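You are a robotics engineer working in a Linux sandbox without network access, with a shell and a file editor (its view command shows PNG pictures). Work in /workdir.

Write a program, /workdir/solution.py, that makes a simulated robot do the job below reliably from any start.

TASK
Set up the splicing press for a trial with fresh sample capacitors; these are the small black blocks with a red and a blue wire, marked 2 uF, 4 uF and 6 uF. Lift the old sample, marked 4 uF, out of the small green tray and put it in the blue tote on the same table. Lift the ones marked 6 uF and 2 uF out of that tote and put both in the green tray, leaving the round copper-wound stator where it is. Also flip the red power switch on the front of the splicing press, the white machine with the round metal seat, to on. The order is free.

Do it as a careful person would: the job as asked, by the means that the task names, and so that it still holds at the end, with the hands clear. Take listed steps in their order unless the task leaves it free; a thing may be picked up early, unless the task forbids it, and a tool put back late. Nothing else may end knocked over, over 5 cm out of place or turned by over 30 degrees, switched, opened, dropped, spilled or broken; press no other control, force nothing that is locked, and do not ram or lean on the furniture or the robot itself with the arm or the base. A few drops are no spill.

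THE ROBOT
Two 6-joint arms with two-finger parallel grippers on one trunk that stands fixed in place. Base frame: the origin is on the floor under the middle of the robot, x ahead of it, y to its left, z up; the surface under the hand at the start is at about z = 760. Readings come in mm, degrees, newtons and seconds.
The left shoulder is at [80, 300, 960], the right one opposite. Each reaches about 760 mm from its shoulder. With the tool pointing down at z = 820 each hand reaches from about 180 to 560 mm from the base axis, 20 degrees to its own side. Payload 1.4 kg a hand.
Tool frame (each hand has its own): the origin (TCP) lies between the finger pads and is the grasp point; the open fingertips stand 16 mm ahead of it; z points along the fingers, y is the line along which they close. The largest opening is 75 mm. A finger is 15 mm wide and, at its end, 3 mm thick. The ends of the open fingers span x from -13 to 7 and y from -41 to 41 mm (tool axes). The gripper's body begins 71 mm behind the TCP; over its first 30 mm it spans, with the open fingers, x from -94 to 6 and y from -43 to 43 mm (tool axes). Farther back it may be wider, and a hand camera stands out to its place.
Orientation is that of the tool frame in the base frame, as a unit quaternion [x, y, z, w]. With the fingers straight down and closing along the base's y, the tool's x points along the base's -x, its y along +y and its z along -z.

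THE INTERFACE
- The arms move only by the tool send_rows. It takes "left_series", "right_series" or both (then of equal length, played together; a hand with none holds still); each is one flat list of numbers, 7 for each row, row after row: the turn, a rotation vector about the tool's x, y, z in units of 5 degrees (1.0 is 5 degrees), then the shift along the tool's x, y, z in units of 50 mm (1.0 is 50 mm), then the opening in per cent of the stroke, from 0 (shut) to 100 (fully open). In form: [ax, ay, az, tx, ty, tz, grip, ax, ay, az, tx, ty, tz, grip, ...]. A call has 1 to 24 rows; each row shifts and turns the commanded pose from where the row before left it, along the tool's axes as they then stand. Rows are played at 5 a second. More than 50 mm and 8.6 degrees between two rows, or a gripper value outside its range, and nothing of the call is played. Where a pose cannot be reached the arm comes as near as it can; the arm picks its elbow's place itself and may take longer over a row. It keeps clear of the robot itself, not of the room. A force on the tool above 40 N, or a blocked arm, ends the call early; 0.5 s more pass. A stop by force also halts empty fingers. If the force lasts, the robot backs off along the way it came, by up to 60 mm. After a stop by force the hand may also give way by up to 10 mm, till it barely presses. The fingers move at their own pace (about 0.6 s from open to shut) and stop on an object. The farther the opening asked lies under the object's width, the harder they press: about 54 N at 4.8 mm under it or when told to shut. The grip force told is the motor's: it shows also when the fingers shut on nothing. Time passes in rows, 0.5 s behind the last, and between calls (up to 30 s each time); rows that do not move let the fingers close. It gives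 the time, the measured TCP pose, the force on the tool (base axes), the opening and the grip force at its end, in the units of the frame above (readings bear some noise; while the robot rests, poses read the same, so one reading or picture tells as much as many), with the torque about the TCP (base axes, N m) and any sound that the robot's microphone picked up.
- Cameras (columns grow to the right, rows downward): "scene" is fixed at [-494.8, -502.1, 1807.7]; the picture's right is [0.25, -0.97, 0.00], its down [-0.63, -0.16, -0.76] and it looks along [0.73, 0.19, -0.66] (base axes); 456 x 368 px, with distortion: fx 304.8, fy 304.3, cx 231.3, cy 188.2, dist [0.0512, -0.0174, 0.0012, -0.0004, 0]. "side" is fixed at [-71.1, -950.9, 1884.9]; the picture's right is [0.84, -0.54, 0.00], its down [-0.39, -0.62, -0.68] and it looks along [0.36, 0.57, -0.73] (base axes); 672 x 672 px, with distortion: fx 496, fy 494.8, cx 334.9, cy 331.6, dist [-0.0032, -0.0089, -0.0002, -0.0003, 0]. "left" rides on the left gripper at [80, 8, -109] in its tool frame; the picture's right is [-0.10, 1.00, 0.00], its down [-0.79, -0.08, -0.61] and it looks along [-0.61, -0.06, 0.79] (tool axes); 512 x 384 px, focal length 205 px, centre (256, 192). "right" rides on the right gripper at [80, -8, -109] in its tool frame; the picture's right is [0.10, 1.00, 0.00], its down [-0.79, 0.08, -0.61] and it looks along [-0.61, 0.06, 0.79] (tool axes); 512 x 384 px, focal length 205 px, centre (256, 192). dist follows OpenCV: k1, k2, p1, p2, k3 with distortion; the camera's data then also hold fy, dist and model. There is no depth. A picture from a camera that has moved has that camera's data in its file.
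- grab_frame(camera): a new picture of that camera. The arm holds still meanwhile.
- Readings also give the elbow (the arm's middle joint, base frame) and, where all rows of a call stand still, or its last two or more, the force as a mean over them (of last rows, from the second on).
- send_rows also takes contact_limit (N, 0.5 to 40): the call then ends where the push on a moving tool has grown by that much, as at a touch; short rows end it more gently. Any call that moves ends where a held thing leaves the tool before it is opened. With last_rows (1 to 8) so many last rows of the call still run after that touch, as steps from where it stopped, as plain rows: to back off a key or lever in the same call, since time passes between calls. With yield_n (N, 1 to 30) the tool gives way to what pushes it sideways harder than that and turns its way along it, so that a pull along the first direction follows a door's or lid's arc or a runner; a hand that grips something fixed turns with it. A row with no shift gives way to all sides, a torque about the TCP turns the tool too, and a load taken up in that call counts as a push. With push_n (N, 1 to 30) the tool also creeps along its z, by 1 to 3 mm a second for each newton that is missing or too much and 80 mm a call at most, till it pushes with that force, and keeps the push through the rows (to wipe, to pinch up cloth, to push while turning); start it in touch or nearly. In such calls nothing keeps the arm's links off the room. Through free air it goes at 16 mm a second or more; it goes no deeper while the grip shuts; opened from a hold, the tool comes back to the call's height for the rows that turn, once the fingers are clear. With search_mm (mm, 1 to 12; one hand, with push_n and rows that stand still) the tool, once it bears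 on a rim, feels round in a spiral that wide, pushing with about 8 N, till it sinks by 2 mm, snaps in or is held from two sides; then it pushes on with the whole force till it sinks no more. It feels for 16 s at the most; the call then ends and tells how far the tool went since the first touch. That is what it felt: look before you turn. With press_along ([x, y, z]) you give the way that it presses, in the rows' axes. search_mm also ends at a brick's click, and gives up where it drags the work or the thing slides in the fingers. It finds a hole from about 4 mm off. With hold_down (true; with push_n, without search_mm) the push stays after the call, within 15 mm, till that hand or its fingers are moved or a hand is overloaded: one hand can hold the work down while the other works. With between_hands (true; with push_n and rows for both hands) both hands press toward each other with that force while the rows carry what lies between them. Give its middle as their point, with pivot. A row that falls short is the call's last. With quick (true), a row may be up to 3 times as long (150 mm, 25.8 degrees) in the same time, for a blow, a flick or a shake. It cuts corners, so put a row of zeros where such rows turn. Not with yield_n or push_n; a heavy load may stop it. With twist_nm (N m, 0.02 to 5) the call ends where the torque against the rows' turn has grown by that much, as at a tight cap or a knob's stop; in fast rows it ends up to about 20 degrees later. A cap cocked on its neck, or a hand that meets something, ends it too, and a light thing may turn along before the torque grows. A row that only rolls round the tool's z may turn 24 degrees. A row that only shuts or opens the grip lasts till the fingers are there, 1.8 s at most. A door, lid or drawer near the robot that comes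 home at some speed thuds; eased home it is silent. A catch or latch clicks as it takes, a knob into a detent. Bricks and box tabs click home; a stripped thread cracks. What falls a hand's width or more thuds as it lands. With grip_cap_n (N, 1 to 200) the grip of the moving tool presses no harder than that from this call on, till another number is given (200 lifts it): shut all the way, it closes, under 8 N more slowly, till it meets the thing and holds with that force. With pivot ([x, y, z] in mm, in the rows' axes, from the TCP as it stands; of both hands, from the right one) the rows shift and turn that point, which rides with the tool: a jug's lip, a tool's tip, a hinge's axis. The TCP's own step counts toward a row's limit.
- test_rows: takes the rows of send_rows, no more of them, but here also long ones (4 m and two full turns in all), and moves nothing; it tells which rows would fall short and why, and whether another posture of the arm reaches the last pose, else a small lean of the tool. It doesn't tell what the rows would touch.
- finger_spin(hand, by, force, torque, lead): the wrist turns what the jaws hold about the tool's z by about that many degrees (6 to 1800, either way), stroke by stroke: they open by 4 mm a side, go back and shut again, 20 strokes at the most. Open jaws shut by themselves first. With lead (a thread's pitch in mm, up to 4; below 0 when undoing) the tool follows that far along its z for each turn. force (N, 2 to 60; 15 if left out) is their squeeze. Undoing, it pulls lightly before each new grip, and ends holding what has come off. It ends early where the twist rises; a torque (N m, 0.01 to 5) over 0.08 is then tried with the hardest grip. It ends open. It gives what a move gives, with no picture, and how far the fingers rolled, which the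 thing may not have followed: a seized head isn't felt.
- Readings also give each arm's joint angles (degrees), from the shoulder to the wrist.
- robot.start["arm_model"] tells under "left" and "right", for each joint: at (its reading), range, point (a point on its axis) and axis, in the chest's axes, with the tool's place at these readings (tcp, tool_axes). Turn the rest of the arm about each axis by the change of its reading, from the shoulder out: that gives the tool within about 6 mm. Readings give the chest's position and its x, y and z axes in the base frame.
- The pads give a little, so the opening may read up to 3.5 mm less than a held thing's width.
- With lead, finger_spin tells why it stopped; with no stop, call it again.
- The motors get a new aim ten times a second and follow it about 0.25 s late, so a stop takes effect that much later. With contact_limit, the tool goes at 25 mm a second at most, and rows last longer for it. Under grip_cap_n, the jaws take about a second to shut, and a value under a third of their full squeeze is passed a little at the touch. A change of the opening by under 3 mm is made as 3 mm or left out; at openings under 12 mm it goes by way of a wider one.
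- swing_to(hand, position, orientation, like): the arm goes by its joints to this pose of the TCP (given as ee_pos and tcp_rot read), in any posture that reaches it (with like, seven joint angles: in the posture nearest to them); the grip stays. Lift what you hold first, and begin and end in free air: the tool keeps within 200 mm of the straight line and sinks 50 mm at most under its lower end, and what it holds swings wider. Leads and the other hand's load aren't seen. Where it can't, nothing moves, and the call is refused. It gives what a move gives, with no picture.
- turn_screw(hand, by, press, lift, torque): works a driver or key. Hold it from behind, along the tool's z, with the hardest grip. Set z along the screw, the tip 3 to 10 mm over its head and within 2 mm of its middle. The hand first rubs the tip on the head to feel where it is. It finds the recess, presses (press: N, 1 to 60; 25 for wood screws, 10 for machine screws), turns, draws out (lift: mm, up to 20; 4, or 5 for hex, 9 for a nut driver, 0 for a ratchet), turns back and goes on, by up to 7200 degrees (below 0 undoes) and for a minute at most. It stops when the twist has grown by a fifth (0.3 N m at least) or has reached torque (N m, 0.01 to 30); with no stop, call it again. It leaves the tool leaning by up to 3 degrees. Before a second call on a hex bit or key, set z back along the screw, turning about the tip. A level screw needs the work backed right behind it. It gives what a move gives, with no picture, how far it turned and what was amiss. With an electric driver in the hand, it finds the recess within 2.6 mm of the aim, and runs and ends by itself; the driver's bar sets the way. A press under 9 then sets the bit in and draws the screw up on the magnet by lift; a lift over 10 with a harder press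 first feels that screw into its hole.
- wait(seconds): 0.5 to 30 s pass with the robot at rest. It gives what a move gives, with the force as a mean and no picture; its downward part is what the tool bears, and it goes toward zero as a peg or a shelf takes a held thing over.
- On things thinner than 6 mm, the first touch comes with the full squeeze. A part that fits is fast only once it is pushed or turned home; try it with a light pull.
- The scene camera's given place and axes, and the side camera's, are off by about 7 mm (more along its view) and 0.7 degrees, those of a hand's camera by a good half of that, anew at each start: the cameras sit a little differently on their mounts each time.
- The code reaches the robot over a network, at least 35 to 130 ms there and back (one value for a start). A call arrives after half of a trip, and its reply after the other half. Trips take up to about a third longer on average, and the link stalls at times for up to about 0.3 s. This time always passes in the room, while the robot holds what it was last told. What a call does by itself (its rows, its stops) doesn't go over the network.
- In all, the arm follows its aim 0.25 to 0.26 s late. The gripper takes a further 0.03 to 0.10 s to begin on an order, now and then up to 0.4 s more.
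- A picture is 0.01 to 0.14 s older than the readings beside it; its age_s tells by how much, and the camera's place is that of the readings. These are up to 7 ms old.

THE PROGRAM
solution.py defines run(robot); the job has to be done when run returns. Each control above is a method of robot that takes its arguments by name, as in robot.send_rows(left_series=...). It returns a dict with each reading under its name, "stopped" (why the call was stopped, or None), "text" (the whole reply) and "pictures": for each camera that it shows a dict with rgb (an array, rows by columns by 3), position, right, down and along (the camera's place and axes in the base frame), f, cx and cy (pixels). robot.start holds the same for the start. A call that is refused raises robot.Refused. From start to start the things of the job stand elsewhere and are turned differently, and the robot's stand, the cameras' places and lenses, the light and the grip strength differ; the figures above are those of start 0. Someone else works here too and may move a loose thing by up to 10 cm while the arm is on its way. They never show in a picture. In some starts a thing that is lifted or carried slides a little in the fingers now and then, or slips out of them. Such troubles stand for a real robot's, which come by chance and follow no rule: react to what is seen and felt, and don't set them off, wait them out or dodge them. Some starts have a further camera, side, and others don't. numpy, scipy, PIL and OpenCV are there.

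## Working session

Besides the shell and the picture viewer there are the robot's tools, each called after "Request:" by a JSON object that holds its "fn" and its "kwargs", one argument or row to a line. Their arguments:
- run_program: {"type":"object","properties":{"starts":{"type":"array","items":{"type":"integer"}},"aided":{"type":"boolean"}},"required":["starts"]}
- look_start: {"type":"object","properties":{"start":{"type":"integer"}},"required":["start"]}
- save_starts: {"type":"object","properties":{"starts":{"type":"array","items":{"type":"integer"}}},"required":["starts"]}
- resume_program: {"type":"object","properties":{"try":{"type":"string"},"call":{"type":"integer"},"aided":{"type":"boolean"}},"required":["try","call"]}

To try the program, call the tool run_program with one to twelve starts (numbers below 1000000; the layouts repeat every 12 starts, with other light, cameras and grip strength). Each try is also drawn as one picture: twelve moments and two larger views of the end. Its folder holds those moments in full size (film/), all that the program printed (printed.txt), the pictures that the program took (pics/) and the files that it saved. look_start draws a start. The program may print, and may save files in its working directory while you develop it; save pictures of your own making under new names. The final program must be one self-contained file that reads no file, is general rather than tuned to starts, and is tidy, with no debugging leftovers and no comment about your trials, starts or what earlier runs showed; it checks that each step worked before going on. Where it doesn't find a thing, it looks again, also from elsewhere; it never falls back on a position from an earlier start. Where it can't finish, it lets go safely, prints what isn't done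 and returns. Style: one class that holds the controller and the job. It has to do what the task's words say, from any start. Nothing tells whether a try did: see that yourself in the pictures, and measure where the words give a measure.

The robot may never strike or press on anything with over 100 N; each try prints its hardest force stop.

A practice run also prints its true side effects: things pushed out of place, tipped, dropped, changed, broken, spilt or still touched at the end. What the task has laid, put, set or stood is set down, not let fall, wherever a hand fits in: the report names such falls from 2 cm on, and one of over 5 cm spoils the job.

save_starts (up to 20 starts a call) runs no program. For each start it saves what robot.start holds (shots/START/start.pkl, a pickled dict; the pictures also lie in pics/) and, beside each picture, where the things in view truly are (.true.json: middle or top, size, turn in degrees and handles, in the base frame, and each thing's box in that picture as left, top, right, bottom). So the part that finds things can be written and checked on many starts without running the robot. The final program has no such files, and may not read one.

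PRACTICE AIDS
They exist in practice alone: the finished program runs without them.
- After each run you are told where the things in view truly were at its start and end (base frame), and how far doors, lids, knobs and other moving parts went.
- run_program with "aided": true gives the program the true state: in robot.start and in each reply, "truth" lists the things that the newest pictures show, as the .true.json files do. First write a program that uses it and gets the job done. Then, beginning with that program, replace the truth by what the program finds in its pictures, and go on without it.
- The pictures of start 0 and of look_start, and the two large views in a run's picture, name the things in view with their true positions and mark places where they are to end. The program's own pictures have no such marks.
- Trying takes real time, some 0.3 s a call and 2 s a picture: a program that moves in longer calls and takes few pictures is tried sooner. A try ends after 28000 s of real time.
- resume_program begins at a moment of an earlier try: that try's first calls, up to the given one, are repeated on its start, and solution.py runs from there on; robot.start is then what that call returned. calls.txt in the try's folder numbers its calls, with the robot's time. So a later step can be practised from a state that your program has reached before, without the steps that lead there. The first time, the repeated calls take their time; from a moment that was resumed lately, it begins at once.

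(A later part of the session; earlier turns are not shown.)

```bash
cd /workdir && cat src/g_job.py src/z_dev.py
```

```text
    # ---------------------------------------------------------------- keeping stock

    def take_stock(self, view):
        """Bring the list of capacitors up to date with a picture.

        Each reading of a mark is a vote, the weightier the nearer. A thing outside the crates counts as real only
        once its mark has shown, or two viewpoints agree on its place.
        """
        self.find_stator(view)
        sighted = self.find_parts(view)
        for part in sighted:
            weight = (250 / self.gap(view["pose"], part["pose"])[0]) ** 2
            part.update(votes=Counter({part["number"]: weight}), eye=view["pose"],
                        real=part["marked"] or bool(self.crate_at(part["pose"][:3, 3])))
            old = min(self.parts, key=lambda other: self.gap(other["pose"], part["pose"])[0], default=None)
            if old is None or self.gap(old["pose"], part["pose"])[0] > 30:
                self.parts.append(part)
                continue
            old["real"] |= self.gap(old["pose"], part["pose"])[0] < min(self.gap(old["eye"], part["eye"])[0] / 4, 12)
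            old["real"] = part["real"] = old["real"] or part["real"]
            old["votes"] = part["votes"] = old["votes"] + part["votes"]
            if part["quality"] > old["quality"] - 0.25:
                old.update(part)
        numbers = [part["number"] for part in sighted if part["number"]]
        self.parts = [part for part in self.parts
                      if any(self.gap(part["pose"], each["pose"])[0] <= 30 for each in sighted)
                      or not (self.reading(part) in numbers or self.is_gone(view, part))]
        self.note_view(view, sighted)  # DEV

    def reading(self, part):
        """The number that the most votes give a capacitor, or None."""
        return max((number for number in self.GOALS if part["votes"][number]), key=part["votes"].get, default=None)

    def is_gone(self, view, part):
        """Whether a capacitor's place is in plain sight and empty."""
        points = self.apply(part["pose"], self.box((0, 0, 0), 0.7 * self.BLOCK, (3, 3, 3)))
        black = self.seen(view, "black", points)
        return np.isfinite(black).all() and not self.hidden(view, points, self.CRATES).any() and black.mean() < 0.2

    def look(self):
        """Take a picture with the carrying hand and bring everything that it shows up to date."""
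        view = self.snap(self.CARRIER)
        missed = self.register(view, self.CRATES)
        if missed:
            self.note_view(view, [])  # DEV
            raise self.Trouble(f"the {missed[0]} is not where it was")
        self.take_stock(view)
        return view

    def survey(self):
        """Find the crates from above, then look into them from more and more places until all capacitors show."""
        hand = self.CARRIER
        self.rise()
        self.opening[hand] = 0.0
        views = []
        heading = self.posture(hand, self.pose(hand))["polar"][0]
        for polar in self.OVERVIEWS[::1 if heading < self.OVERVIEWS[1][0] else -1]:
            self.travel(hand, self.polar_pose(hand, polar))
            views.append(self.snap(hand))
        if hand not in self.calibrated:
            self.calibrate_mount(views)
        scene = self.snap("scene")
        self.mat, scene["mat"] = self.mat_hue(views), self.mat_hue([scene])
        views = [dict(views[k], mat=self.mat) for k in (1, 0, 2)]
        for name in self.CRATES:
            self.search_crate(name, views, scene)
        while self.panel_views:
            self.register(dict(self.panel_views.pop(), mat=self.mat), ["press", *self.CRATES])
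        for part in self.parts:
            part["quality"] = 0.0
        for view in views:
            if not self.register(view, self.CRATES):
                self.take_stock(view)
        for polar in self.TABLE_LOOKS:
            count = sum(part["quality"] > 0 and part["real"] and part["wired"] for part in self.parts)
            if count + bool(self.held) >= len(self.GOALS):
                break
            pose = self.polar_pose(hand, polar)
            if self.arm_clearance(hand, pose, 0.0, self.obstacles()) > 15:
                self.travel(hand, pose)
                self.look()
        self.parts = [part for part in self.parts if part["quality"] > 0]

    def misplaced(self):
        """The capacitors that are not yet in their crate, and the numbers for which none has been found.

        The numbers are dealt out so that they suit the votes best; without votes, the old sample is nearest the tray.
        """
        def merit(number, part):
            if part is None:
                return 0.0
            if part is self.held:
                return 100.0 + part["votes"][number] + (self.GOALS[number] == part["goal"])
            nearness = -self.gap(part["pose"], self.place("tray"))[0] / 1e4 * (self.GOALS[number] == "tote")
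            return part["votes"][number] + part["quality"] + part["wired"] + part["marked"] + nearness + 0.2

        candidates = [part for part in self.parts if part["real"]] + [self.held, None, None]
        merits = [[merit(number, part) for part in candidates] for number in self.GOALS]
        deal = max(itertools.permutations(range(len(candidates)), len(self.GOALS)),
                   key=lambda picks: sum(row[k] for row, k in zip(merits, picks)))
        wrong, missing = [], []
        for (number, goal), part in zip(self.GOALS.items(), (candidates[k] for k in deal)):
            if part is None:
                missing.append(number)
            elif part is not self.held:
                part.update(name=f"{number} uF", goal=goal)
                wrong += [part] * (self.crate_at(part["pose"][:3, 3]) != goal)
        return wrong, missing

    # ---------------------------------------------------------------- the job

    def home_in(self, planner):
        """Come down to just above a planned pose, looking and planning anew at each stop; returns the last plan."""
        hand = self.CARRIER
        for stop in range(9):
            plan = planner(stop)
            if not np.isfinite(plan["cost"]):
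                raise self.Trouble("there is no room for the hand")
            way, here = plan["way"], self.pose(hand)
            (near, turned), (above, _) = self.gap(here, way[2]), self.gap(here, way[-1])
            if stop and near < 22 and turned < 17:
                self.trying = way[0]
                self.set_opening(hand, plan["opening"])
                self.follow(hand, way[2:3], 12)
                self.settle(hand, way[2], 4.0)
                return plan
            if stop and above < 90 and turned < 25:
                self.trying = way[0]
                self.opening[hand] = plan["opening"]
                self.follow(hand, way[-1:], 20)
                self.follow(hand, way[:1:-1], 12)
                if self.settle(hand, way[2], 6.0) > 12:
                    raise self.Trouble("something is in the hand's way")
            else:
                self.rise()
                self.opening[hand] = 0.0
                self.travel(hand, way[-1])
            self.look()
        raise self.Trouble("the way down keeps changing")

    def holds(self):
        return 12.0 < self.state[self.CARRIER + "_width"] < self.BLOCK.max() + 12 and self.opening[self.CARRIER] == 0

    def open_fingers(self):
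        self.held = None
        self.relax(self.CARRIER)
        self.set_opening(self.CARRIER, self.state[self.CARRIER + "_width"] + self.RELEASE)

    def slide(self, part, way, shift):
        """Set the shut fingers lightly on a capacitor's block and draw it along."""
        hand, over = self.CARRIER, self.shifted(way[0], (0, 0, 8))
        self.follow(hand, [way[1], over], 10)
        if self.settle(hand, over) > 8:
            raise self.Trouble("the fingers do not get down onto the capacitor")
        self.shove((0, 0, -19))
        self.note("  pressed", (self.pose(hand) - way[0])[:3, 3], self.state[hand + "_force"])  # DEV
        self.shove(shift)
        for _ in range(2):
            left = (shift + (way[0] - self.pose(hand))[:3, 3]) * (1, 1, 0)
            self.note("  slid", left, (self.pose(hand) - way[0])[:3, 3], self.state[hand + "_force"])  # DEV
            if np.linalg.norm(left) > 5:
                self.shove(left * min(1, 12 / np.linalg.norm(left)))
        part.update(pose=self.shifted(part["pose"], (self.pose(hand) - way[0])[:3, 3] * (1, 1, 0)), quality=0.1)
        self.failed.append(way[0])
        self.relax(hand)
        self.rise()
        self.look()

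    def grasp(self, part, way, load):
        """Grip a capacitor by the sides of its block and lift it."""
        hand = self.CARRIER
        self.follow(hand, way[1::-1], 10)
        if self.settle(hand, way[0]) > 11:
            raise self.Trouble("the fingers do not get down beside the capacitor")
        self.shove((0, 0, -1 - 14 * abs(way[0][2, 1])))  # leaning fingers get deeper as they close
        self.set_opening(hand, 0.0)
        self.note("  closed", (self.pose(hand) - way[0])[:3, 3])  # DEV
        self.note("gripped", self.state[hand + "_width"], self.state[hand + "_grasp_force"])  # DEV
        if not -6 < self.state[hand + "_width"] - self.load_width(load) < 9:
            self.open_fingers()
            raise self.Trouble("the fingers did not close on the block")
        self.parts = [other for other in self.parts if other is not part]
        self.held, self.trying = dict(part, load=load), None
        self.follow(hand, way[1:], 12)

    def pick(self, part):
        """Take a capacitor up; one that lies too close to something is slid out first."""
        goal, later = part["goal"], {}

        def planner(resolve):
            if not any(part is other for other in self.misplaced()[0]) or part["goal"] != goal:
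                raise self.Moved()
            return self.plan_pick(part, later, resolve)

        for _ in range(4):
            plan = self.home_in(planner)
            if "load" in plan:
                return self.grasp(part, plan["way"], plan["load"])
            self.slide(part, plan["way"], plan["shift"])
        raise self.Trouble("a capacitor does not slide out")

    def put(self, crate):
        hand, part = self.CARRIER, self.held

        def planner(resolve):
            if not self.holds():
                raise self.Trouble("the capacitor has left the fingers")
            return self.plan_place(part, part["load"], crate, resolve)

        way = self.home_in(planner)["way"]
        low = self.shifted(way[0], (0, 0, 10))
        self.follow(hand, [way[1], low], 10)
        self.settle(hand, low, 3.5, effort=0.7)
        if self.lower(way[0][2, 3] - 1) > 16:
            raise self.Trouble(f"the capacitor does not get down into the {crate}")
        self.parts.append(dict(part, pose=self.pose(hand) @ part["load"], quality=0.1))
        self.open_fingers()
        self.trying = None
        self.follow(hand, way[1:], 12)
        self.look()

    def exchange_samples(self):
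        """Carry capacitors until a fresh survey shows each in its crate; returns whether it does.

        One that can't be laid in the tray as it is held goes back in the tote, to be gripped another way.
        """
        stale, setbacks = True, 0
        for _ in range(self.ROUNDS):
            try:
                if self.held and not self.holds():
                    self.held = None
                surveyed, stale, self.trying = stale, False, None
                if surveyed:
                    self.survey()
                if not self.held:
                    wrong, missing = self.misplaced()
                    if not wrong:
                        if surveyed and missing:
                            raise self.Trouble("a capacitor is nowhere in sight")
                        if surveyed:
                            return True
                        stale = True
                        continue
                    self.pick(wrong[setbacks // 4 % len(wrong)])
                    setbacks = 0
                self.put(self.held["goal"] if setbacks < 3 else "tote")
                setbacks = 0
            except self.Moved:
                print("A capacitor is not as it was; choosing anew.")
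            except (self.Trouble, self.robot.Refused) as trouble:
                print(f"Looking again: {trouble}.")
                self.failed += [self.trying] * (self.trying is not None)
                stale, setbacks = True, setbacks + 1
                if setbacks > self.PATIENCE:
                    break
        return False

    def clear_hand(self):
        """Set down what the carrying hand still holds, in the tote if possible, and raise the hand."""
        for step in (lambda: self.held and self.put("tote"), lambda: self.held and self.lower(self.FLOOR),
                     lambda: self.held and self.open_fingers(), self.rise):
            self.attempt(step)

    def find_press(self, hand):
        """Look round with a raised hand until the press's panel shows."""
        self.opening[hand] = 0.0
        for polar in self.PRESS_LOOKS:
            self.travel(hand, self.polar_pose(hand, polar))
            view = self.snap(hand)
            if self.search_press(view):
                return view
        raise self.Trouble("the press's panel is not in sight")

    def look_at_switch(self, hand, rotation, distance):
        """Look at the panel from this much farther off than where the stroke begins; returns whether the lever is up."""
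        self.travel(hand, self.shifted(self.switch_poses(rotation)[0], -distance * self.place("press")[:3, 1]))
        view = self.snap(hand)
        if self.register(view, ["press"]):
            raise self.Trouble("the press's panel does not show as expected")
        self.panel_views.append(view)
        self.note_view(view, [])  # DEV
        return self.lever_is_on(view)

    def flip_switch(self, hand):
        """Lift the power lever from below with the shut fingers; returns whether a picture shows it up."""
        first = self.find_press(hand)
        for effort in (1.4, 1.8, 2.4, None):
            rotation = self.plan_switch(hand)
            on = self.look_at_switch(hand, rotation, 20)
            if on or effort is None:
                return on
            self.look_at_switch(hand, rotation, -20)
            if hand not in self.calibrated:
                self.calibrate_mount([first, *self.panel_views[-2:]])
                self.register(self.panel_views[-1], ["press"])
            _, under, past, back = self.switch_poses(rotation)
            try:
                self.follow(hand, [under], 10)
                self.settle(hand, under)
                view = self.snap(hand); self.register(view, ["press"]); self.note_view(view, [])  # DEV
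                past = self.shifted(past, (0, 0, 6 * (effort - 1.4)))
                self.follow(hand, [past], 8)
                self.settle(hand, past, 3.5, effort)
                view = self.snap(hand); self.register(view, ["press"]); self.note_view(view, [])  # DEV
            finally:
                self.follow(hand, [back], 15)

    def switch_on(self):
        """Flip the switch with whichever hand manages it, and bring that hand back; returns whether it is on."""
        rests = {hand: self.shifted(self.pose(hand), (0, 0, 60)) for hand in self.links}
        for hand in ("left", "left", "right"):
            on = self.attempt(self.flip_switch, hand)
            for pose in (self.polar_pose(hand, self.PRESS_LOOKS[0]), rests[hand]):
                self.attempt(self.travel, hand, pose)
            if on:
                return True
        return False

    def attempt(self, step, *arguments):
        """Run a step; if it does not work, say why and return None."""
        try:
            return step(*arguments)
        except (self.Trouble, self.robot.Refused) as trouble:
            print(f"A step did not work: {trouble}.")
            return None

    def run(self):
        switched = self.switch_on()
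        exchanged = self.exchange_samples()
        self.clear_hand()
        if not switched:
            print("Not done: the press's power switch is not on.")
        if not exchanged:
            wrong, missing = self.misplaced()
            for part in wrong:
                print(f"Not done: the {part['name']} capacitor is not in the {part['goal']}.")
            for number in missing:
                print(f"Not done: the {number} uF capacitor was not found.")
            if not wrong and not missing:
                print("Not confirmed: the last look at the capacitors did not work.")
        if switched and exchanged:
            print("Done: the samples are exchanged and the press is on.")


def run(robot):
    SplicerSetup(robot).run()


# ---- DEV
import pickle, time as _t, traceback
np.set_printoptions(suppress=True, linewidth=200, precision=1)
_LOG = []
def _note(self, *a):
    f = lambda x: "%.1f" % x if isinstance(x, (float, np.floating)) else str(np.array(x, float)).replace("  ", " ") if isinstance(x, (list, np.ndarray)) else str(x)
    _LOG.append("%5.1f " % self.state["clock"] + " ".join(f(x) for x in a))
def _note_view(self, v, sighted):
    n = self.robot.n
    self.note("view", n, v["hand"], v["tool"][:3, 3], {k: t.astype(int).tolist() for k, t in v.get("tally", {}).items()},
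              *([self.lever_is_on(v), self.apply(np.linalg.inv(self.place("press")) @ v["tool"], self.FINGERTIP)] if "press" in v.get("tally", {}) else []))
    for p in sighted:
        P = p["pose"]
        self.note("     part", self.apply(P, (0, 26, 0)), "yaw %.0f up %.1f" % (np.degrees(np.arctan2(P[1, 0], P[0, 0])), P[2, 2]), "m%.2f a%.2f s%.2f q%.2f" % (p["match"], p["agree"], p["shown"], p["quality"]), "M" * p["marked"] + "W" * p["wired"], p["number"], p["real"])
    im = np.array(v["rgb"], np.uint8)
    L = [(self.apply(self.place(k), so), cr, (255, 255, 0)) for k in self.found for _, so, _, cr in self.shapes(k)]
    if "press" in self.found: L += [(self.apply(self.place("press"), self.lever(on)), (), (0, 255, 255)) for on in (0, 1)]
    if self.stator is not None: L.append((self.stator_points(self.stator), (), (255, 0, 255)))
    for p in self.parts: L += [(self.apply(po, self.box((0, 0, 0), si)), (), (255, 80, 80)) for po, si in self.part_boxes(p["pose"])]
    for so, cr, col in L:
        for u, w in self.outline(v, so, cr)[1]: im[int(round(w)), int(round(u))] = col
    self.robot.k += 1
    cv2.putText(im, str(self.robot.k), (4, 376), 0, 0.8, (255, 255, 0), 2)
    cv2.imwrite("ov%02d.jpg" % self.robot.k, im[..., ::-1], [1, 93])
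    _LOG[-1 - len(sighted)] += " #%d" % self.robot.k
SplicerSetup.note, SplicerSetup.note_view = _note, _note_view
class _Rec:
    def __init__(s, r): s.r, s.start, s.Refused, s.n, s.k, s.calls = r, r.start, r.Refused, 0, 0, []
    def __getattr__(s, name):
        def call(**kw):
            out = getattr(s.r, name)(**kw); s.n += 1; s.calls.append((name, kw, out))
            extra = [l for l in out["text"].split("\n") if any(w in l for w in ("sound", "hear", "short", "stopped", "leant"))]
            if extra: _LOG.append("      call %d %s" % (s.n, extra))
            return out
        return call
def run(robot):
    r = _Rec(robot); t = _t.process_time()
    try: SplicerSetup(r).run()
    except Exception: print(traceback.format_exc()[-900:])
    _LOG.append("cpu %.0f calls %d" % (_t.process_time() - t, r.n))
    open("log.txt", "w").write("\n".join(_LOG) + "\n")
    strip = lambda o: {k: ({c: {a: b for a, b in p.items() if a != "rgb"} for c, p in x.items()} if k == "pictures" else x) for k, x in o.items()}
    pickle.dump((strip(r.start), [(a, b, strip(c)) for a, b, c in r.calls]), open("rec.pkl", "wb"))
    pickle.dump(_SNAPS, open("snaps.pkl", "wb"))
_SNAPS = []
_snap0 = SplicerSetup.snap
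def _snap(self, camera):
    bare = lambda p: p and {k: x for k, x in p.items() if k != "view"}
    st = {k: x for k, x in self.__dict__.items() if k not in ("robot", "state", "parts", "held")}
    st.update(parts=[bare(p) for p in self.parts], held=bare(self.held), state={k: x for k, x in self.state.items() if k != "pictures"})
    _SNAPS.append((self.robot.n + 1, camera, traceback.extract_stack()[-2].name, pickle.dumps(st)))
    return _snap0(self, camera)
SplicerSetup.snap = _snap
```

```bash
cd /workdir && cat src/e_plan.py
```

```text
    # ---------------------------------------------------------------- planning

    def obstacles(self, without=None):
        """Everything known to stand in the way, as boxes (pose, size)."""
        boxes = [(self.frame(middle), np.array(size)) for middle, size in self.ROBOT_BODY]
        for name in self.found:
            boxes += [(pose, size + (12 * (name == "press"), 0, 0)) for pose, size in self.walls(name)]
        if self.stator is not None:
            boxes += [(self.frame(self.stator, self.turn("z", yaw)), self.STATOR * (1.04, 0.43, 1.25))
                      for yaw in range(0, 180, 45)]
        for part in self.parts:
            if part is not without and part["real"]:
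                boxes += self.part_boxes(part["pose"])
        return boxes

    @staticmethod
    def clearance(points, boxes):
        """The distance of each point from the nearest box, up to 80 mm; negative inside one."""
        flat = np.ascontiguousarray(points.reshape(-1, 3).T, np.float32)
        low, high = flat.min(1), flat.max(1)
        nearest = np.full(flat.shape[1], 80.0, np.float32)
        for pose, size in boxes:
            if np.any(np.abs(2 * pose[:3, 3] - low - high) > np.abs(pose[:3, :3]) @ size + high - low + 160):
                continue
            pose, size = pose.astype(np.float32), np.float32(size)[:, None]
            beyond = np.abs(pose[:3, :3].T @ (flat - pose[:3, 3:])) - size / 2
            outside = np.sqrt(np.square(np.maximum(beyond, 0)).sum(0))
            nearest = np.minimum(nearest, outside + np.minimum(beyond.max(0), 0))
        return nearest.reshape(points.shape[:-1])

    def arm_clearance(self, hand, poses, width, boxes):
        """How near the hand, its camera and the forearm come to the boxes, for each pose."""
        shell = np.vstack([self.finger(1, width, 7), self.finger(-1, width, 7),
                           self.box((-44, 0, -86), (100, 86, 30), (6, 6, 2))])
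        balls = np.array([(-44, 0, -120, 32), (-44, 0, -160, 34), (80, 0, -109, 20), (45, 0, -122, 12), (10, 0, -135, 12)])
        posture = self.posture(hand, poses)
        elbow, joint, wrist = (posture["points"][..., k:k + 1, :] for k in (2, 3, 4))
        arm = np.concatenate([elbow + np.linspace(0, 1, 7)[:, None] * (joint - elbow), (joint + wrist) / 2,
                              wrist + np.array([[30], [55]]) * posture["axes"][..., 4:5, :]], -2)
        radii = np.r_[np.zeros(len(shell)), balls[:, 3], np.full(arm.shape[-2], 37)]
        points = np.concatenate([self.apply(poses, np.vstack([shell, balls[:, :3]])), arm], -2)
        return (self.clearance(points, boxes) - radii).min(-1)

    @staticmethod
    def tightness(clearance):
        return np.square(np.maximum(18.0 - clearance, 0)) / 6 + np.square(np.maximum(8.0 - clearance, 0))

    def strain(self, hand, poses):
        """A cost for poses near the arm's limits; infinite beyond them."""
        posture = self.posture(hand, self.as_read(hand, poses))
        cost = 0.7 * np.maximum(22 - posture["spare"], 0) + 1.5 * np.maximum(8 - posture["margin"], 0)
        return np.where((posture["spare"] > self.SPARE) & (posture["margin"] > 2), cost, np.inf)

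    def within_reach(self, hand, poses, pull=np.zeros(2)):
        """The poses, drawn inward and to the left by this much; farther in, and tipped out, as the joints demand."""
        posture = self.posture(hand, self.as_read(hand, poses))
        side, inward = posture["axes"][..., 1, :], np.maximum(self.SPARE - posture["spare"], pull[..., 0])[..., None]
        poses = self.shifted(poses, pull[..., 1:] * side - inward * posture["out"])
        wrist = self.posture(hand, self.as_read(hand, poses))["angles"][..., 3:4]
        excess = np.maximum(wrist + 5 - self.links[hand]["range"][3, 1], 0)
        return self.twisted(poses, -0.6 * excess * np.concatenate([side, 0 * side], -1))

    def ways_up(self, pose):
        """Ways from a low pose up to carrying height, each of eight poses; the third is the one to look from."""
        shares = np.array([0, 0.14, 0.3, 0.43, 0.56, 0.7, 0.85, 1.0])[:, None]
        way = self.shifted(pose, shares * (0, 0, max(self.CARRY_Z - pose[2, 3], 0)))
        bend = (np.maximum(shares - shares[2], 0) / (1 - shares[2])) ** 1.3
        return self.within_reach(self.CARRIER, way, self.RETREATS[:, None] * bend)

    @staticmethod
    def choose(costs, raters):
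        """The index and cost of the cheapest candidate.

        Each rater is (function, batch size); it adds a cost to candidates, and runs only on those still in the race.
        """
        costs, stage = np.array(costs, float), np.zeros(len(costs), int)
        while True:
            best = int(np.argmin(costs))
            if stage[best] == len(raters) or not np.isfinite(costs[best]):
                return best, costs[best]
            rate, batch = raters[stage[best]]
            waiting = np.flatnonzero((stage == stage[best]) & np.isfinite(costs))
            chosen = waiting[np.argsort(costs[waiting], kind="stable")[:batch]]
            costs[chosen] += rate(chosen)
            stage[chosen] += 1

    def way_cost(self, ways, widths, loads, boxes):
        """A cost for ways on which the hand or its load pass close to something; infinite where the hand hits."""
        widths, hand, load = np.broadcast_to(widths, len(ways)), np.zeros(len(ways)), np.inf
        for width in np.unique(widths):
            hand[widths == width] = self.arm_clearance(self.CARRIER, ways[widths == width], width, boxes).min(-1)
        if loads is not None:
            load = self.clearance(self.apply(ways @ loads[..., None, :, :], self.part_points()), boxes).min((-1, -2))
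        margin = self.posture(self.CARRIER, ways)["margin"].min(-1)
        return np.where((hand > 1) & (margin > 0), self.tightness(hand) + self.tightness(load + 8), np.inf)

    def low_cost(self, poses, widths, loads, boxes):
        """The cost of the straight first stretch of the way up from each pose."""
        return self.way_cost(self.shifted(poses[:, None], [(0, 0, 0), (0, 0, 40)]), widths, loads, boxes)

    def best_way(self, pose, width, load, boxes):
        """The best way up from a pose, and what it costs beyond its first stretch."""
        ways = self.ways_up(pose)
        costs = self.way_cost(ways[:, 3:], width, load, boxes) + np.linalg.norm(self.RETREATS, axis=1) / 20
        return ways[np.argmin(costs)], max(costs.min() - min(self.low_cost(pose[None], width, load, boxes)[0], 1e3), 0)

    def detour(self, poses, resolve):
        """A cost for giving up the way that the hand is already on, and for poses that have failed before."""
        here = self.pose(self.CARRIER)
        aside = np.linalg.norm((poses - here)[..., :2, 3], axis=-1)
        cost = resolve * np.minimum(self.gap(poses, here)[1] / 3 + np.maximum(aside - 15, 0) / 8, 8)
        for failed in self.failed:
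            distance, angle = self.gap(poses, failed)
            cost += 60 * np.exp(-np.square(distance / 25) - np.square(angle / 14))
        return cost

    def load_width(self, load):
        return np.abs(load[1, :3]) @ self.BLOCK

    def grips(self, pose):
        """All ways to grip a capacitor that lies so: the hand's poses, its openings, the load in it, and costs."""
        axis = 0 if abs(pose[2, 0]) < 0.7 else 2
        width, half = self.BLOCK[axis], np.abs(pose[2, :3]) @ self.BLOCK / 2
        flip, nod, lean, skew, slide, room = np.array(list(itertools.product(
            (0, 180), range(-30, 31, 10), range(-21, 22, 7), (0, -14, 14), (0, -9, 9), (30, 20, 12))), float).T
        yaw = np.degrees(np.arctan2(pose[1, axis], pose[0, axis])) - 90 + flip
        openings = np.minimum(width + room + 0.6 * np.abs(skew), self.STROKE)
        rotation = self.turn("ZXY", np.column_stack([yaw + skew, lean, 180 + nod]))
        position = pose[:3, 3] + slide[:, None] * np.cross(pose[:3, axis], (0, 0, 1)) - rotation @ self.PAD
        lowest = rotation[:, 2] @ self.FINGERTIP - 10 * np.abs(rotation[:, 2, 0]) - openings / 2 * np.abs(rotation[:, 2, 1])
        position[:, 2] = pose[2, 3] + half - 24 - np.abs(lean) / 10 - lowest
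        poses = self.frame(position, rotation)
        squared = self.turn("ZY", np.column_stack([yaw, 180 + nod]))
        loads = np.linalg.inv(self.frame(self.apply(poses, self.PAD) - squared @ self.PAD, squared)) @ pose
        costs = nod ** 2 / 70 + np.abs(lean) ** 3 / 170 + skew ** 2 / 25 + np.abs(slide) / 3 + (30 - room) ** 2 / 22
        self.kinds = np.array([flip, nod, lean, skew, slide, room]).T  # DEV
        return poses, openings, loads, costs

    def plan_grasp(self, part, later, resolve):
        """The best way down to a capacitor, with the opening, its pose in the hand, and the cost.

        The dict later keeps, from one call to the next, what each kind of grip costs when laying it down.
        """
        poses, openings, loads, costs = self.grips(part["pose"])
        boxes = self.obstacles(without=part)

        def onward(k):
            load = loads[k[0]]
            grip = (*np.round(8 * load[:3, :3].ravel()), np.round(load[0, 3] / 7))
            if grip not in later:
                later[grip] = np.clip(self.plan_place(part, load, part["goal"], 0)["cost"] - 20, 0, 120)
            return later[grip]

        def way(k):
            return self.best_way(poses[k], openings[k], loads[k], boxes)

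        best, cost = self.choose(costs + self.detour(poses, resolve) + self.strain(self.CARRIER, poses), [
            (lambda k: self.low_cost(poses[k], openings[k], loads[k], boxes), 60), (lambda k: way(k[0])[1], 1), (onward, 1)])
        if not np.isfinite(cost):
            return {"cost": cost}
        self.note("grasp", cost - onward([best]), onward([best]), self.kinds[best], (way(best)[0][-1] - poses[best])[:2, 3])  # DEV
        return {"way": way(best)[0], "opening": openings[best], "load": loads[best], "cost": cost - onward([best])}

    def way_out(self, pose, boxes):
        """The shift that brings a hemmed-in capacitor to where it is easy to grip, and the cost of that grip."""
        shifts = np.array([self.turn("z", yaw) @ (length, 0, 0) for yaw in range(0, 360, 15) for length in (25, 42, 60)])
        sweep = self.apply(pose, self.part_points()) + np.linspace(0, 1, 6)[:, None, None] * shifts[:, None, None]
        room = self.clearance(sweep, boxes).min(-1)
        grips = self.grips(pose)
        poses, openings, loads, costs = (each[grips[3] < 14] for each in grips)

        def gripping(k):
            moved = self.shifted(poses, shifts[k[0]])
            cost = self.choose(costs + self.strain(self.CARRIER, moved),
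                               [(lambda j: self.low_cost(moved[j], openings[j], loads[j], boxes), 20)])[1]
            return min(cost, self.posture(self.CARRIER, moved[0])["polar"][1] / 7)

        squeeze = np.maximum(min(room[0, 0], 5) - room.min(1), 0)
        astray = np.array([self.crate_at(points, 3) != self.crate_at(pose[:3, 3]) for points in sweep[:, -1]])
        best, cost = self.choose(np.linalg.norm(shifts, axis=1) / 12 + np.maximum(40 - room[:, -1], 0) / 6
                                 + 2 * squeeze ** 2 + 100 * astray, [(gripping, 1)])
        return shifts[best], cost

    def plan_slide(self, part, resolve):
        """The best way down onto a capacitor for sliding it out with the shut fingers, with the shift and the cost."""
        hand, pose, boxes = self.CARRIER, part["pose"], self.obstacles(without=part)
        shift, gripping = self.way_out(pose, boxes)
        spots = self.box((0, 0, 0), self.BLOCK - 20, (3, 3, 3)) @ pose[:3, :3].T
        spots = spots[spots[:, 2] > spots[:, 2].max() - 2] + (0, 0, 10)
        spot, yaw, lean, nod = np.array(list(itertools.product(
            range(len(spots)), range(0, 360, 15), range(-48, 49, 12), range(-36, 37, 12)))).T
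        rotation = self.turn("ZXY", np.column_stack([yaw, lean, 180 + nod]))
        tip = self.FINGERTIP - np.sign(np.round(rotation[:, 2, :1], 3)) * (10, 0, 0)
        first = self.frame(pose[:3, 3] + spots[spot] - (rotation @ tip[..., None])[..., 0], rotation)
        stops = self.shifted(first[:, None], [(0, 0, 40), (0, 0, 0), shift])
        costs = (nod + 12) ** 2 / 120 + lean ** 2 / 90 + np.square(spots[spot, :2]).sum(1) / 18
        best, cost = self.choose(costs + self.detour(first, resolve), [
            (lambda k: self.strain(hand, stops[k, 1:]).max(1), 2000),
            (lambda k: self.way_cost(stops[k], 0.0, None, boxes), 100),
            (lambda k: self.best_way(first[k[0]], 0.0, None, boxes)[1], 1)])
        self.note("slide", cost, gripping, shift, [yaw[best], lean[best], nod[best], *(spots[spot[best]] @ pose[:3, :2])])  # DEV
        return {"way": self.best_way(first[best], 0.0, None, boxes)[0], "opening": 0.0, "shift": shift,
                "cost": self.SLIDING + cost + min(gripping, 15 + gripping / 2)}

    def plan_pick(self, part, later, resolve):
        """Grip a capacitor where it lies, or first slide it out, whichever is safer."""
        plans = [self.plan_grasp(part, later, resolve)]
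        if plans[0]["cost"] > self.SLIDING + 10:
            plans.append(self.plan_slide(part, resolve))
        return min(plans, key=lambda plan: plan["cost"])

    def plan_place(self, part, load, crate, resolve):
        """The best way down for laying a capacitor, with this pose in the hand, in a crate; and its cost.

        The first one in the tray is planned with a twin, so that it leaves room for the second.
        """
        hand, place = self.CARRIER, self.place(crate)
        others = [other["pose"] for other in self.parts if other is not part and other["real"]]
        paired = crate == "tray" and not any(self.crate_at(pose[:3, 3]) == "tray" for pose in others)
        span, counts, apart = self.BERTHS[crate]
        spots = self.box((0, 0, 0), (*span, 0), (*counts, 1)) @ place[:3, :3].T
        spot, yaw, tilt = np.array(list(itertools.product(range(len(spots)), range(0, 360, 15), (0, 6, 12, 18)))).T
        out = (spots + place[:3, 3] - self.links[hand]["foot"])[spot] * (1, 1, 0)
        tilting = np.cross(out, (0, 0, 1)) * (tilt / np.linalg.norm(out, axis=1))[:, None]
        rest = part["pose"][:3, :3]
        level = rest[:, 1 if abs(rest[2, 1]) < 0.7 else 0]
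        turned = self.turn("zx", np.column_stack([yaw - np.degrees(np.arctan2(level[1], level[0])), 0 * yaw])) @ rest

        def on_floor(rotation):
            position = place[:3, 3] + spots[spot] - rotation @ (0, self.WIRES[1][1] / 2, 0)
            position[:, 2] = self.FLOOR - (rotation[:, 2] @ self.part_points().T).min(1)
            return self.frame(position, rotation)

        resting = on_floor(place[:3, :3] @ turned)
        lying = on_floor(Rotation.from_rotvec(tilting, degrees=True).as_matrix() @ resting[:, :3, :3])
        layouts = [lying, self.shifted(lying, -2 * spots[spot])][:1 + paired]
        poses = [each @ np.linalg.inv(load) for each in layouts]
        costs = tilt ** 2 / 10 + self.detour(poses[0], resolve) + np.linalg.norm(spots[spot], axis=1) / 40
        costs += paired * (600 - np.linalg.norm(out, axis=1)) / 30
        boxes, opening = self.obstacles(without=part), self.load_width(load) + self.RELEASE

        def crowding(k):
            walls = self.clearance(self.apply(lying[k], self.part_points()), boxes).min(-1)
            own, neighbours = resting[k], others
            if paired:
                own, neighbours = np.linalg.inv(self.shifted(own, -2 * spots[spot[k]])) @ own, [np.eye(4)]
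            room = self.clearance(self.apply(own, self.part_points()),
                                  [box for pose in neighbours for box in self.part_boxes(pose)]).min(-1)
            cost = np.maximum(28 - room, 0) ** 2 / 10 + np.maximum(apart - room, 0) ** 3 / 4000
            return np.where((walls > 3) & (room > 6), cost, np.inf)

        best, cost = self.choose(costs, [
            (crowding, 700), (lambda k: sum(self.strain(hand, each[k]) for each in poses), 700),
            (lambda k: sum(self.low_cost(each[k], opening, load, boxes) for each in poses), 60),
            (lambda k: sum(self.best_way(each[k[0]], opening, load, boxes)[1] for each in poses), 1)])
        if not np.isfinite(cost):
            return {"cost": cost}
        way = self.best_way(poses[0][best], opening, load, boxes)[0]
        if part is self.held: self.note("place", cost, spots[spot[best]] @ place[:3, :2], yaw[best], tilt[best], (way[-1] - way[0])[:2, 3])  # DEV
        return {"way": way, "opening": 0.0, "cost": cost / len(poses)}

    def switch_poses(self, rotation):
        """With the hand turned so in the press's frame: before the lever, under it, past it, and drawn back.

        The stroke leads outward as well as up, so that friction helps the lever round and does not jam it.
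        """
        tips = np.array([(0, -75, -32), (0, -10, -32), (0, -20, 1), (0, -75, -4)], float)
        rotation = rotation[..., None, :, :]
        return self.place("press") @ self.frame(tips - rotation @ self.FINGERTIP, rotation)

    def plan_switch(self, hand):
        """How to turn the hand for lifting the lever with the flat of the shut fingers."""
        yaw, pitch, roll = np.array(list(itertools.product(
            range(-50, 51, 10), (-4, 2, 8, 14), (90, 70, 110, -90, -70, -110))), float).T
        rotations = self.turn("ZXZ", np.column_stack([yaw, pitch - 90, 90 + roll]))
        ways = self.switch_poses(rotations)
        boxes = [(self.place("press") @ self.frame(middle), size)
                 for middle, size in (*self.PRESS_BODY, *self.BUTTONS.values())]

        def nearness(k):
            clearance = self.arm_clearance(hand, ways[k], 0.0, boxes).min(-1)
            return np.where(clearance > 5, self.tightness(clearance + 4), np.inf)

        best, cost = self.choose(yaw ** 2 / 100 + (pitch - 8) ** 2 / 6 + np.abs(np.abs(roll) - 90) / 3 + 3 * (roll < 0),
                                 [(lambda k: self.strain(hand, ways[k]).max(-1), 400), (nearness, 20)])
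        self.note("switch", hand, cost, yaw[best], pitch[best], roll[best])  # DEV
        if not np.isfinite(cost):
            raise self.Trouble(f"the switch is out of the {hand} hand's reach")
        return rotations[best]
```

```bash
cd /workdir && cat src/d_find.py; cat sm.sh t15.py ed.py
```

```text
    # ---------------------------------------------------------------- finding things

    def crate_candidates(self, name, views):
        """The footprints within the arm's reach that show most of a crate's colour, the best first."""
        length, width, height, _ = self.CRATES[name]
        cell = 8.0
        axis = np.arange(-840, 840.1, cell)
        foot = self.links[self.CARRIER]["foot"]
        x, y = np.meshgrid(foot[0] + axis, foot[1] + axis)
        layers = []
        for z in (self.TABLE + 5, self.TABLE + height - 5):
            points = np.stack([x, y, np.full_like(x, z)], -1)
            looks = np.array([self.seen(view, name, points) for view in views])
            for look, view in zip(looks, views):
                look[self.hidden(view, points.reshape(-1, 3), set(self.CRATES) - {name}).reshape(x.shape)] = np.nan
            weights = np.array([1.0 if "hand" in view else 0.3 for view in views])[:, None, None] * np.isfinite(looks)
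            layers.append(np.nansum((looks - 0.45) * weights, 0) / (weights.sum(0) + 0.2))
        evidence = np.minimum(*layers).astype(np.float32)
        half = int(np.hypot(length, width) / 2 / cell) + 3
        u, v = np.meshgrid(*[cell * np.arange(-half, half + 1)] * 2)
        ranking = []
        for yaw in np.arange(0.0, 180.0, 4.0):
            cos, sin = np.cos(np.radians(yaw)), np.sin(np.radians(yaw))
            outside = np.maximum(np.abs(u * cos + v * sin) - length / 2, np.abs(v * cos - u * sin) - width / 2)
            footprint = np.clip(0.5 - outside / cell, 0, 1) * np.where(outside < -24, 0.4, 1.0)
            score = cv2.filter2D(evidence, -1, footprint / footprint.sum(), borderType=cv2.BORDER_CONSTANT)
            spot = np.argmax(score)
            ranking.append((score.flat[spot], x.flat[spot], y.flat[spot], self.TABLE, yaw))
        candidates = []
        for score, *place in sorted(ranking, reverse=True):
            if score > 0 and all(abs((place[3] - other[3] + 90) % 180 - 90) > 15 for other in candidates):
                candidates.append(place)
        return candidates[:4]

    def search_crate(self, name, views, scene):
        """Find a crate in these pictures: of its last place and the likely ones, the one whose outline fits best."""
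        candidates = [self.estimate[self.index[name]]] * (name in self.found) + self.crate_candidates(name, views + [scene])
        before = best = (self.estimate, self.covariance)
        merit = 12
        for candidate in candidates:
            self.estimate, self.covariance = (each.copy() for each in before)
            self.restart(name, candidate)
            tally = np.zeros(2)
            for view in views:
                self.register(view, [name])
                tally += view["tally"][name]
            self.note("  search", name, np.array(candidate), self.estimate[self.index[name]], tally)  # DEV
            if tally @ (2, -1) > merit:
                merit, best = tally @ (2, -1), (self.estimate, self.covariance)
                if tally[0] > 0.85 * tally[1]:
                    break
        self.estimate, self.covariance = best
        if best is before:
            raise self.Trouble(f"the {name} is not in sight")
        self.found.add(name)

    def stator_points(self, middle):
        return self.cylinder(middle, self.STATOR, 2)

    def find_stator(self, view):
        """Find the round thing in the tote that is rich in copper; keep its last place if it doesn't show."""
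        length, width = np.array(self.CRATES["tote"][:2]) - 16
        counts = (int(length / 3), int(width / 3), 1)
        points = self.apply(self.place("tote"), self.box((0, 0, self.STATOR[2] - 4), (length, width, 0), counts))
        copper = np.nan_to_num(self.seen(view, "copper", points)) * ~self.hidden(view, points, ["tote"])
        density = cv2.GaussianBlur(copper.reshape(counts[:2]), (0, 0), 9, borderType=cv2.BORDER_CONSTANT)
        if density.max() < 0.08:
            return
        middle = np.r_[points[np.argmax(density), :2], self.FLOOR + self.STATOR[2] / 2]
        change, _, tally = self.fit(self.against_ground(view, middle, 65),
                                    [("stator", self.stator_points(middle), "grey", ["tote"])],
                                    lambda shift: (view["pose"], {"stator": self.frame((*shift, 0))}), 100 * np.eye(2))
        if tally["stator"][0] >= 20 or self.stator is None or np.linalg.norm(middle - self.stator) > 35:
            self.stator = middle + (*change, 0)

    def crate_at(self, point, margin=0.0):
        for name in self.found.intersection(self.CRATES):
            local = self.apply(np.linalg.inv(self.place(name)), point)
            if np.all(np.abs(local[..., :2]) < np.array(self.CRATES[name][:2]) / 2 - margin):
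                return name
        return None

    def ground(self, point):
        return self.FLOOR if self.crate_at(point) else self.TABLE

    def block_match(self, view, pose):
        """How much greyer the picture is inside a block's outline than around it, and how much of it shows."""
        _, pixels, normals = self.outline(view, self.apply(pose, self.box((0, 0, 0), self.BLOCK)), self.CRATES)
        if len(pixels) < 16:
            return 0.0, 0.0
        grey, middle = self.colour(view, "grey"), pixels.mean(0)
        inside = self.sample(grey, np.vstack([pixels - 2 * normals, (pixels + middle) / 2]))
        return self.mean(inside) - self.mean(self.sample(grey, pixels + 2.5 * normals), 1.0), len(pixels) / 48

    def fit_block(self, view, pose, spread):
        """Move a block's pose, within this spread of turn and shift, until its outline fits the picture."""
        shapes = [("block", self.box((0, 0, 0), self.BLOCK), "grey", self.CRATES)]
        change, _, tally = self.fit(view, shapes, lambda twist: (view["pose"], {"block": self.twisted(pose, twist)}),
                                    np.diag(np.square(spread)))
        pose = self.twisted(pose, change)
        match, shown = self.block_match(view, pose)
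        return {"pose": pose, "match": match, "shown": shown, "agree": tally["block"][0] / max(tally["block"][1], 1)}

    def block_at(self, view, pixel):
        """The best fitting block round a pixel, in any of the ways in which it can rest."""
        eye, ray = view["pose"][:3, 3], self.ray(view, pixel)
        fits = []
        for rest in self.RESTS:
            lying = self.turn("xy", rest)
            half = np.abs(lying[2]) @ self.BLOCK / 2
            height = self.ground(eye + ray * (self.FLOOR + half - eye[2]) / ray[2]) + half
            poses = [self.frame(eye + ray * (height - eye[2]) / ray[2], self.turn("z", yaw) @ lying)
                     for yaw in range(0, 180, 15)]
            matches = [self.block_match(view, pose)[0] for pose in poses]
            if max(matches) < 0.2:
                break
            for pose in (poses[np.argmax(matches)], poses[np.argmax(matches) - 6]):
                fits.append(self.fit_block(view, pose, (0.3, 0.3, 10, 5, 5, 1.0)))
                fits[-1]["score"] = fits[-1]["match"] + 0.5 * fits[-1]["agree"] - 0.05 * any(rest)
                self.read_mark(view, fits[-1])
                fits[-1]["score"] += 0.2 * fits[-1]["marked"]
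            if any(fit["marked"] and fit["agree"] > 0.7 for fit in fits):
                break
        return max(fits, key=lambda fit: fit["score"], default=None)

    def mark_image(self, digit, blur):
        """The mark as it shows on a block, at two pixels a mm."""
        image = np.zeros((36, 72), np.uint8)
        for stroke in self.STROKES[digit] + self.STROKES["uF"]:
            points = (np.array(stroke) * (1, -1) + (18, 18)) * 2 - 0.5
            cv2.polylines(image, [np.round(16 * points).astype(np.int32)], False, 255, 3, cv2.LINE_AA, 4)
        return cv2.GaussianBlur(image.astype(np.float32), (0, 0), sigmaX=blur[0], sigmaY=blur[1])

    def read_mark(self, view, part):
        """Look for the mark on a block; turn and shift its pose to suit, and give its number if that is plain."""
        part.update(marked=False, number=None)
        if part["pose"][2, 2] < 0.7:
            return
        x, y = np.meshgrid(np.arange(-23.75, 24, 0.5), np.arange(26.75, -9, -0.5))
        face = np.stack([x, y, np.full_like(x, self.BLOCK[2] / 2)], -1)
        white = np.where(view["blind"], np.nan, np.min(view["rgb"], axis=-1)).astype(np.float32)
        best = 0.62
        for pose in [part["pose"] @ self.frame(rotation=self.turn("z", yaw)) for yaw in (0, 180)]:
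            pixels = self.project(view, self.apply(pose, face))[0]
            patch = self.sample(white, pixels)
            unseen = np.isnan(patch)
            if unseen[18:54, 12:84].mean() > 0.1:
                continue
            patch[unseen] = np.nanmedian(patch)
            blur = [0.8 / np.linalg.norm(pixels[0, 0] - other) for other in (pixels[0, 1], pixels[1, 0])]
            marks = {digit: self.mark_image(digit, blur) for digit in self.GOALS}
            scores = np.max([cv2.matchTemplate(patch, mark, cv2.TM_CCOEFF_NORMED) for mark in marks.values()], axis=0)
            row, column = np.unravel_index(np.argmax(scores), scores.shape)
            if scores.max() > best and 0 < row < 36 and 0 < column < 24:
                best, figure = scores.max(), np.s_[row - 1:row + 37, column - 1:column + 27]
                ranks = sorted((1 - cv2.matchTemplate(patch[figure], mark[:, :26], cv2.TM_CCOEFF_NORMED).max(), digit)
                               for digit, mark in marks.items())
                plain = unseen[figure].mean() < 0.03 and max(blur) < 2.6 and ranks[0][0] < min(0.25, ranks[1][0] / 1.5)
                offset = np.array([column - 12, 16 - row, 0]) / 2
                part.update(pose=pose @ self.frame(plain * (offset - np.clip(offset, -1, 1))), marked=True,
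                            number=ranks[0][1] if plain else None)

    def wire_match(self, view, pose):
        """How plainly a red line runs out of the block where this pose has its wires."""
        points = self.apply(pose, self.box((0, 46, 2), (34, 32, 0), (35, 9, 1)))
        if abs(pose[2, 0]) > 0.7:
            points = self.apply(pose, self.box((0, 46, 0), (34, 32, 0), (35, 9, 1))[:, ::-1])
        redness = self.seen(view, "wire", points)
        block = self.cover(view, self.apply(pose, self.box((0, 0, 0), self.BLOCK)), 1).astype(np.float32)
        redness[self.hidden(view, points, self.CRATES) | (self.sample(block, self.project(view, points)[0]) > 0)] = np.nan
        rows = [row for row in redness.reshape(35, 9).T if np.isfinite(row).mean() > 0.7]
        return float(np.median([np.nanmax(row) - np.nanmedian(row) for row in rows])) if len(rows) > 2 else 0.0

    def black_spots(self, view):
        """Points at the height of a lying block that show as the middle of a black patch of its size."""
        eye = view["pose"][:3, 3]
        black = cv2.morphologyEx((self.colour(view, "black") > 0.5).astype(np.uint8), cv2.MORPH_CLOSE, np.ones((5, 5)))
        depth = cv2.GaussianBlur(cv2.distanceTransform(np.pad(black, 1), cv2.DIST_L2, 5)[1:-1, 1:-1], (0, 0), 2.0)
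        peaks = np.argwhere((depth == cv2.dilate(depth, np.ones((13, 13)))) & (depth > 3))
        disc = self.box((0, 0, 0), (80, 80, 0), (33, 33, 1))
        disc = disc[np.linalg.norm(disc, axis=1) <= 40]
        for row, column in sorted(peaks, key=lambda peak: -depth[tuple(peak)]):
            ray = self.ray(view, (column, row))
            point = eye + ray * (eye[2] - self.FLOOR - self.BLOCK[2] / 2) / max(-ray[2], 1e-3)
            if (8 < depth[row, column] * self.project(view, point)[1] / view["f"] < 40
                    and np.linalg.norm((point - self.links[self.CARRIER]["foot"])[:2]) < 780):
                around, middle = self.against_ground(view, point, 42), point
                for _ in range(4):
                    grey = self.seen(around, "grey", middle + disc) > 0.8
                    middle = middle + grey @ disc / max(grey.sum(), 1)
                yield middle
                if np.linalg.norm(middle - point) > 8:
                    yield point

    def find_parts(self, view):
        """All capacitors that a hand's picture shows."""
        if self.stator is not None:
            view = dict(view, maps={}, blind=view["blind"] | self.cover(view, self.stator_points(self.stator), 2))
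        fits = []
        for point in [*(part["pose"][:3, 3] for part in self.parts), *self.black_spots(view)]:
            if (np.isnan(self.seen(view, "black", point[None])) or self.hidden(view, point[None], ["press"])
                    or any(fit["marked"] and np.linalg.norm(point - fit["pose"][:3, 3]) < 28 for fit in fits)):
                continue
            part = self.block_at(self.against_ground(view, point, 42), self.project(view, point)[0])
            if part is None or min(part["match"], part["agree"]) < (0.3 if part["marked"] else 0.45):
                continue
            part["wired"] = part["marked"]
            if not part["marked"]:
                ways = [part["pose"], self.twisted(part["pose"], np.array([0, 0, 180.0, 0, 0, 0]))]
                wires = [self.wire_match(view, pose) for pose in ways]
                part.update(pose=ways[np.argmax(wires)], wired=max(wires) > 0.12)
            if part["wired"] or self.crate_at(point):
                distance = self.gap(view["pose"], part["pose"])[0]
                fits.append(dict(part, quality=part["score"] + part["shown"] + 0.3 * part["wired"] - distance / 1000))
        parts = []
        for fit in sorted(fits, key=lambda fit: (fit["marked"], fit["quality"]), reverse=True):
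            if all(self.gap(fit["pose"], part["pose"])[0] > 30 for part in parts):
                parts.append(fit)
        return parts

    def search_press(self, view):
        """Find the panel with a red lever, a green and a black button in a row, and a display above them."""
        rays = {}
        for look in ("red", "green"):
            _, _, stats, middles = cv2.connectedComponentsWithStats((self.colour(view, look) > 0.5).astype(np.uint8))
            rays[look] = [self.ray(view, middle) for middle, stat in zip(middles[1:], stats[1:]) if 10 < stat[4] < 3000]
        lever, button = self.lever(False).mean(0), np.array(self.BUTTONS["green"][0])
        dark = [self.box(self.DISPLAY[0], (76, 0, 12), (9, 1, 3)), self.box(self.BUTTONS["black"][0], (8, 0, 8))]
        light = self.box(self.DISPLAY[0], (128, 0, 66), (9, 1, 2))
        best = (0.45, None)
        for red, green in itertools.product(rays["red"], rays["green"]):
            if not 0.85 < red @ green < 0.998:
                continue
            for yaw in np.degrees(np.arctan2(red[1], red[0])) - 90 + np.arange(-60, 61, 7.5):
                rotation = self.turn("z", yaw)
                pair, span = np.column_stack([-red, green]), rotation @ (button - lever)
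                ranges = np.linalg.lstsq(pair, span, rcond=None)[0]
                if not 120 < ranges[1] < 900 or np.linalg.norm(pair @ ranges - span) > 22:
                    continue
                pose = self.frame(view["pose"][:3, 3] + ranges[1] * green - rotation @ button, rotation)
                display, black, panel = (self.mean(self.seen(view, "dark", self.apply(pose, points)), 0.3)
                                         for points in (*dark, light))
                if 0.7 * display + 0.3 * black - panel > best[0]:
                    best = (0.7 * display + 0.3 * black - panel, (*pose[:3, 3], yaw))
        if best[1] is None:
            return False
        self.found.discard("press")
        self.restart("press", best[1])
        if not self.register(view, ["press"]):
            self.found.add("press")
        return "press" in self.found

    def lever_is_on(self, view):
        """Whether the picture plainly shows the red lever pointing up."""
        red = self.colour(view, "red")
        up, down = (self.cover(view, self.apply(self.place("press"), self.lever(on))) for on in (True, False))
        return self.mean(red[up & ~down]) - self.mean(red[down & ~up]) > 0.25

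for d in runs/$1_start*; do echo "== $d"; grep -h "grasp\|slide\|pressed\|gripped\|call \|place\|closed" $d/log.txt | grep -v click | awk '{k=$2} k=="grasp"{g=$0;next} k=="slide"{s=$0;next} k=="place"{p=$0;next} k=="closed"{c=$0;next} k=="pressed"{if(p)print p;p="";print s;next} k=="gripped"{if(p)print p;p="";sub(/.*closed/,"",c);print g,"w",$3,c;next} {print} END{print p}' | sed 's/  */ /g; s/\.\([] ]\)/\1/g' | cut -c1-130; done
from off import *
import sys
ims=[]
for run in sys.argv[1:]:
    k=0
    for n,cam,who,c in snaps(run):
        if who!='look' or not c.held: continue
        v=c.snap(cam)
        if v['tool'][2,3]>880 or k>=4: continue
        k+=1
        v['blind'][:]=False
        a=draw(c,v,(),[dict(pose=v['tool']@c.held['load'])])[100:260,176:336]
        a=cv2.resize(a,(260,260),interpolation=cv2.INTER_CUBIC); cv2.putText(a,run[9:]+':%d'%n,(3,15),0,.5,(255,255,0)); ims.append(a)
mosaic(ims,6,'v/a.png')
import glob
def rep(old,new):
    hits=[f for f in glob.glob('src/*.py') if old in open(f).read()]
    assert len(hits)==1 and open(hits[0]).read().count(old)==1,(hits,old[:80])
    s=open(hits[0]).read(); open(hits[0],'w').write(s.replace(old,new))
def meth(name,new):
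    import re
    for f in glob.glob('src/[a-y]_*.py'):
        s=open(f).read()
        m=re.search(r'(    @staticmethod\n)?    def '+name+r'\(.*?(?=\n    def |\n    @|\n    # ---|\n\ndef |\Z)',s,re.S)
        if m:
            open(f,'w').write(s[:m.start()]+new.strip('\n')+'\n'+('\n' if m.end()==len(s) else '')+s[m.end():] if new.strip() else s[:m.start()]+s[m.end()+1:]); return
    raise KeyError(name)
```

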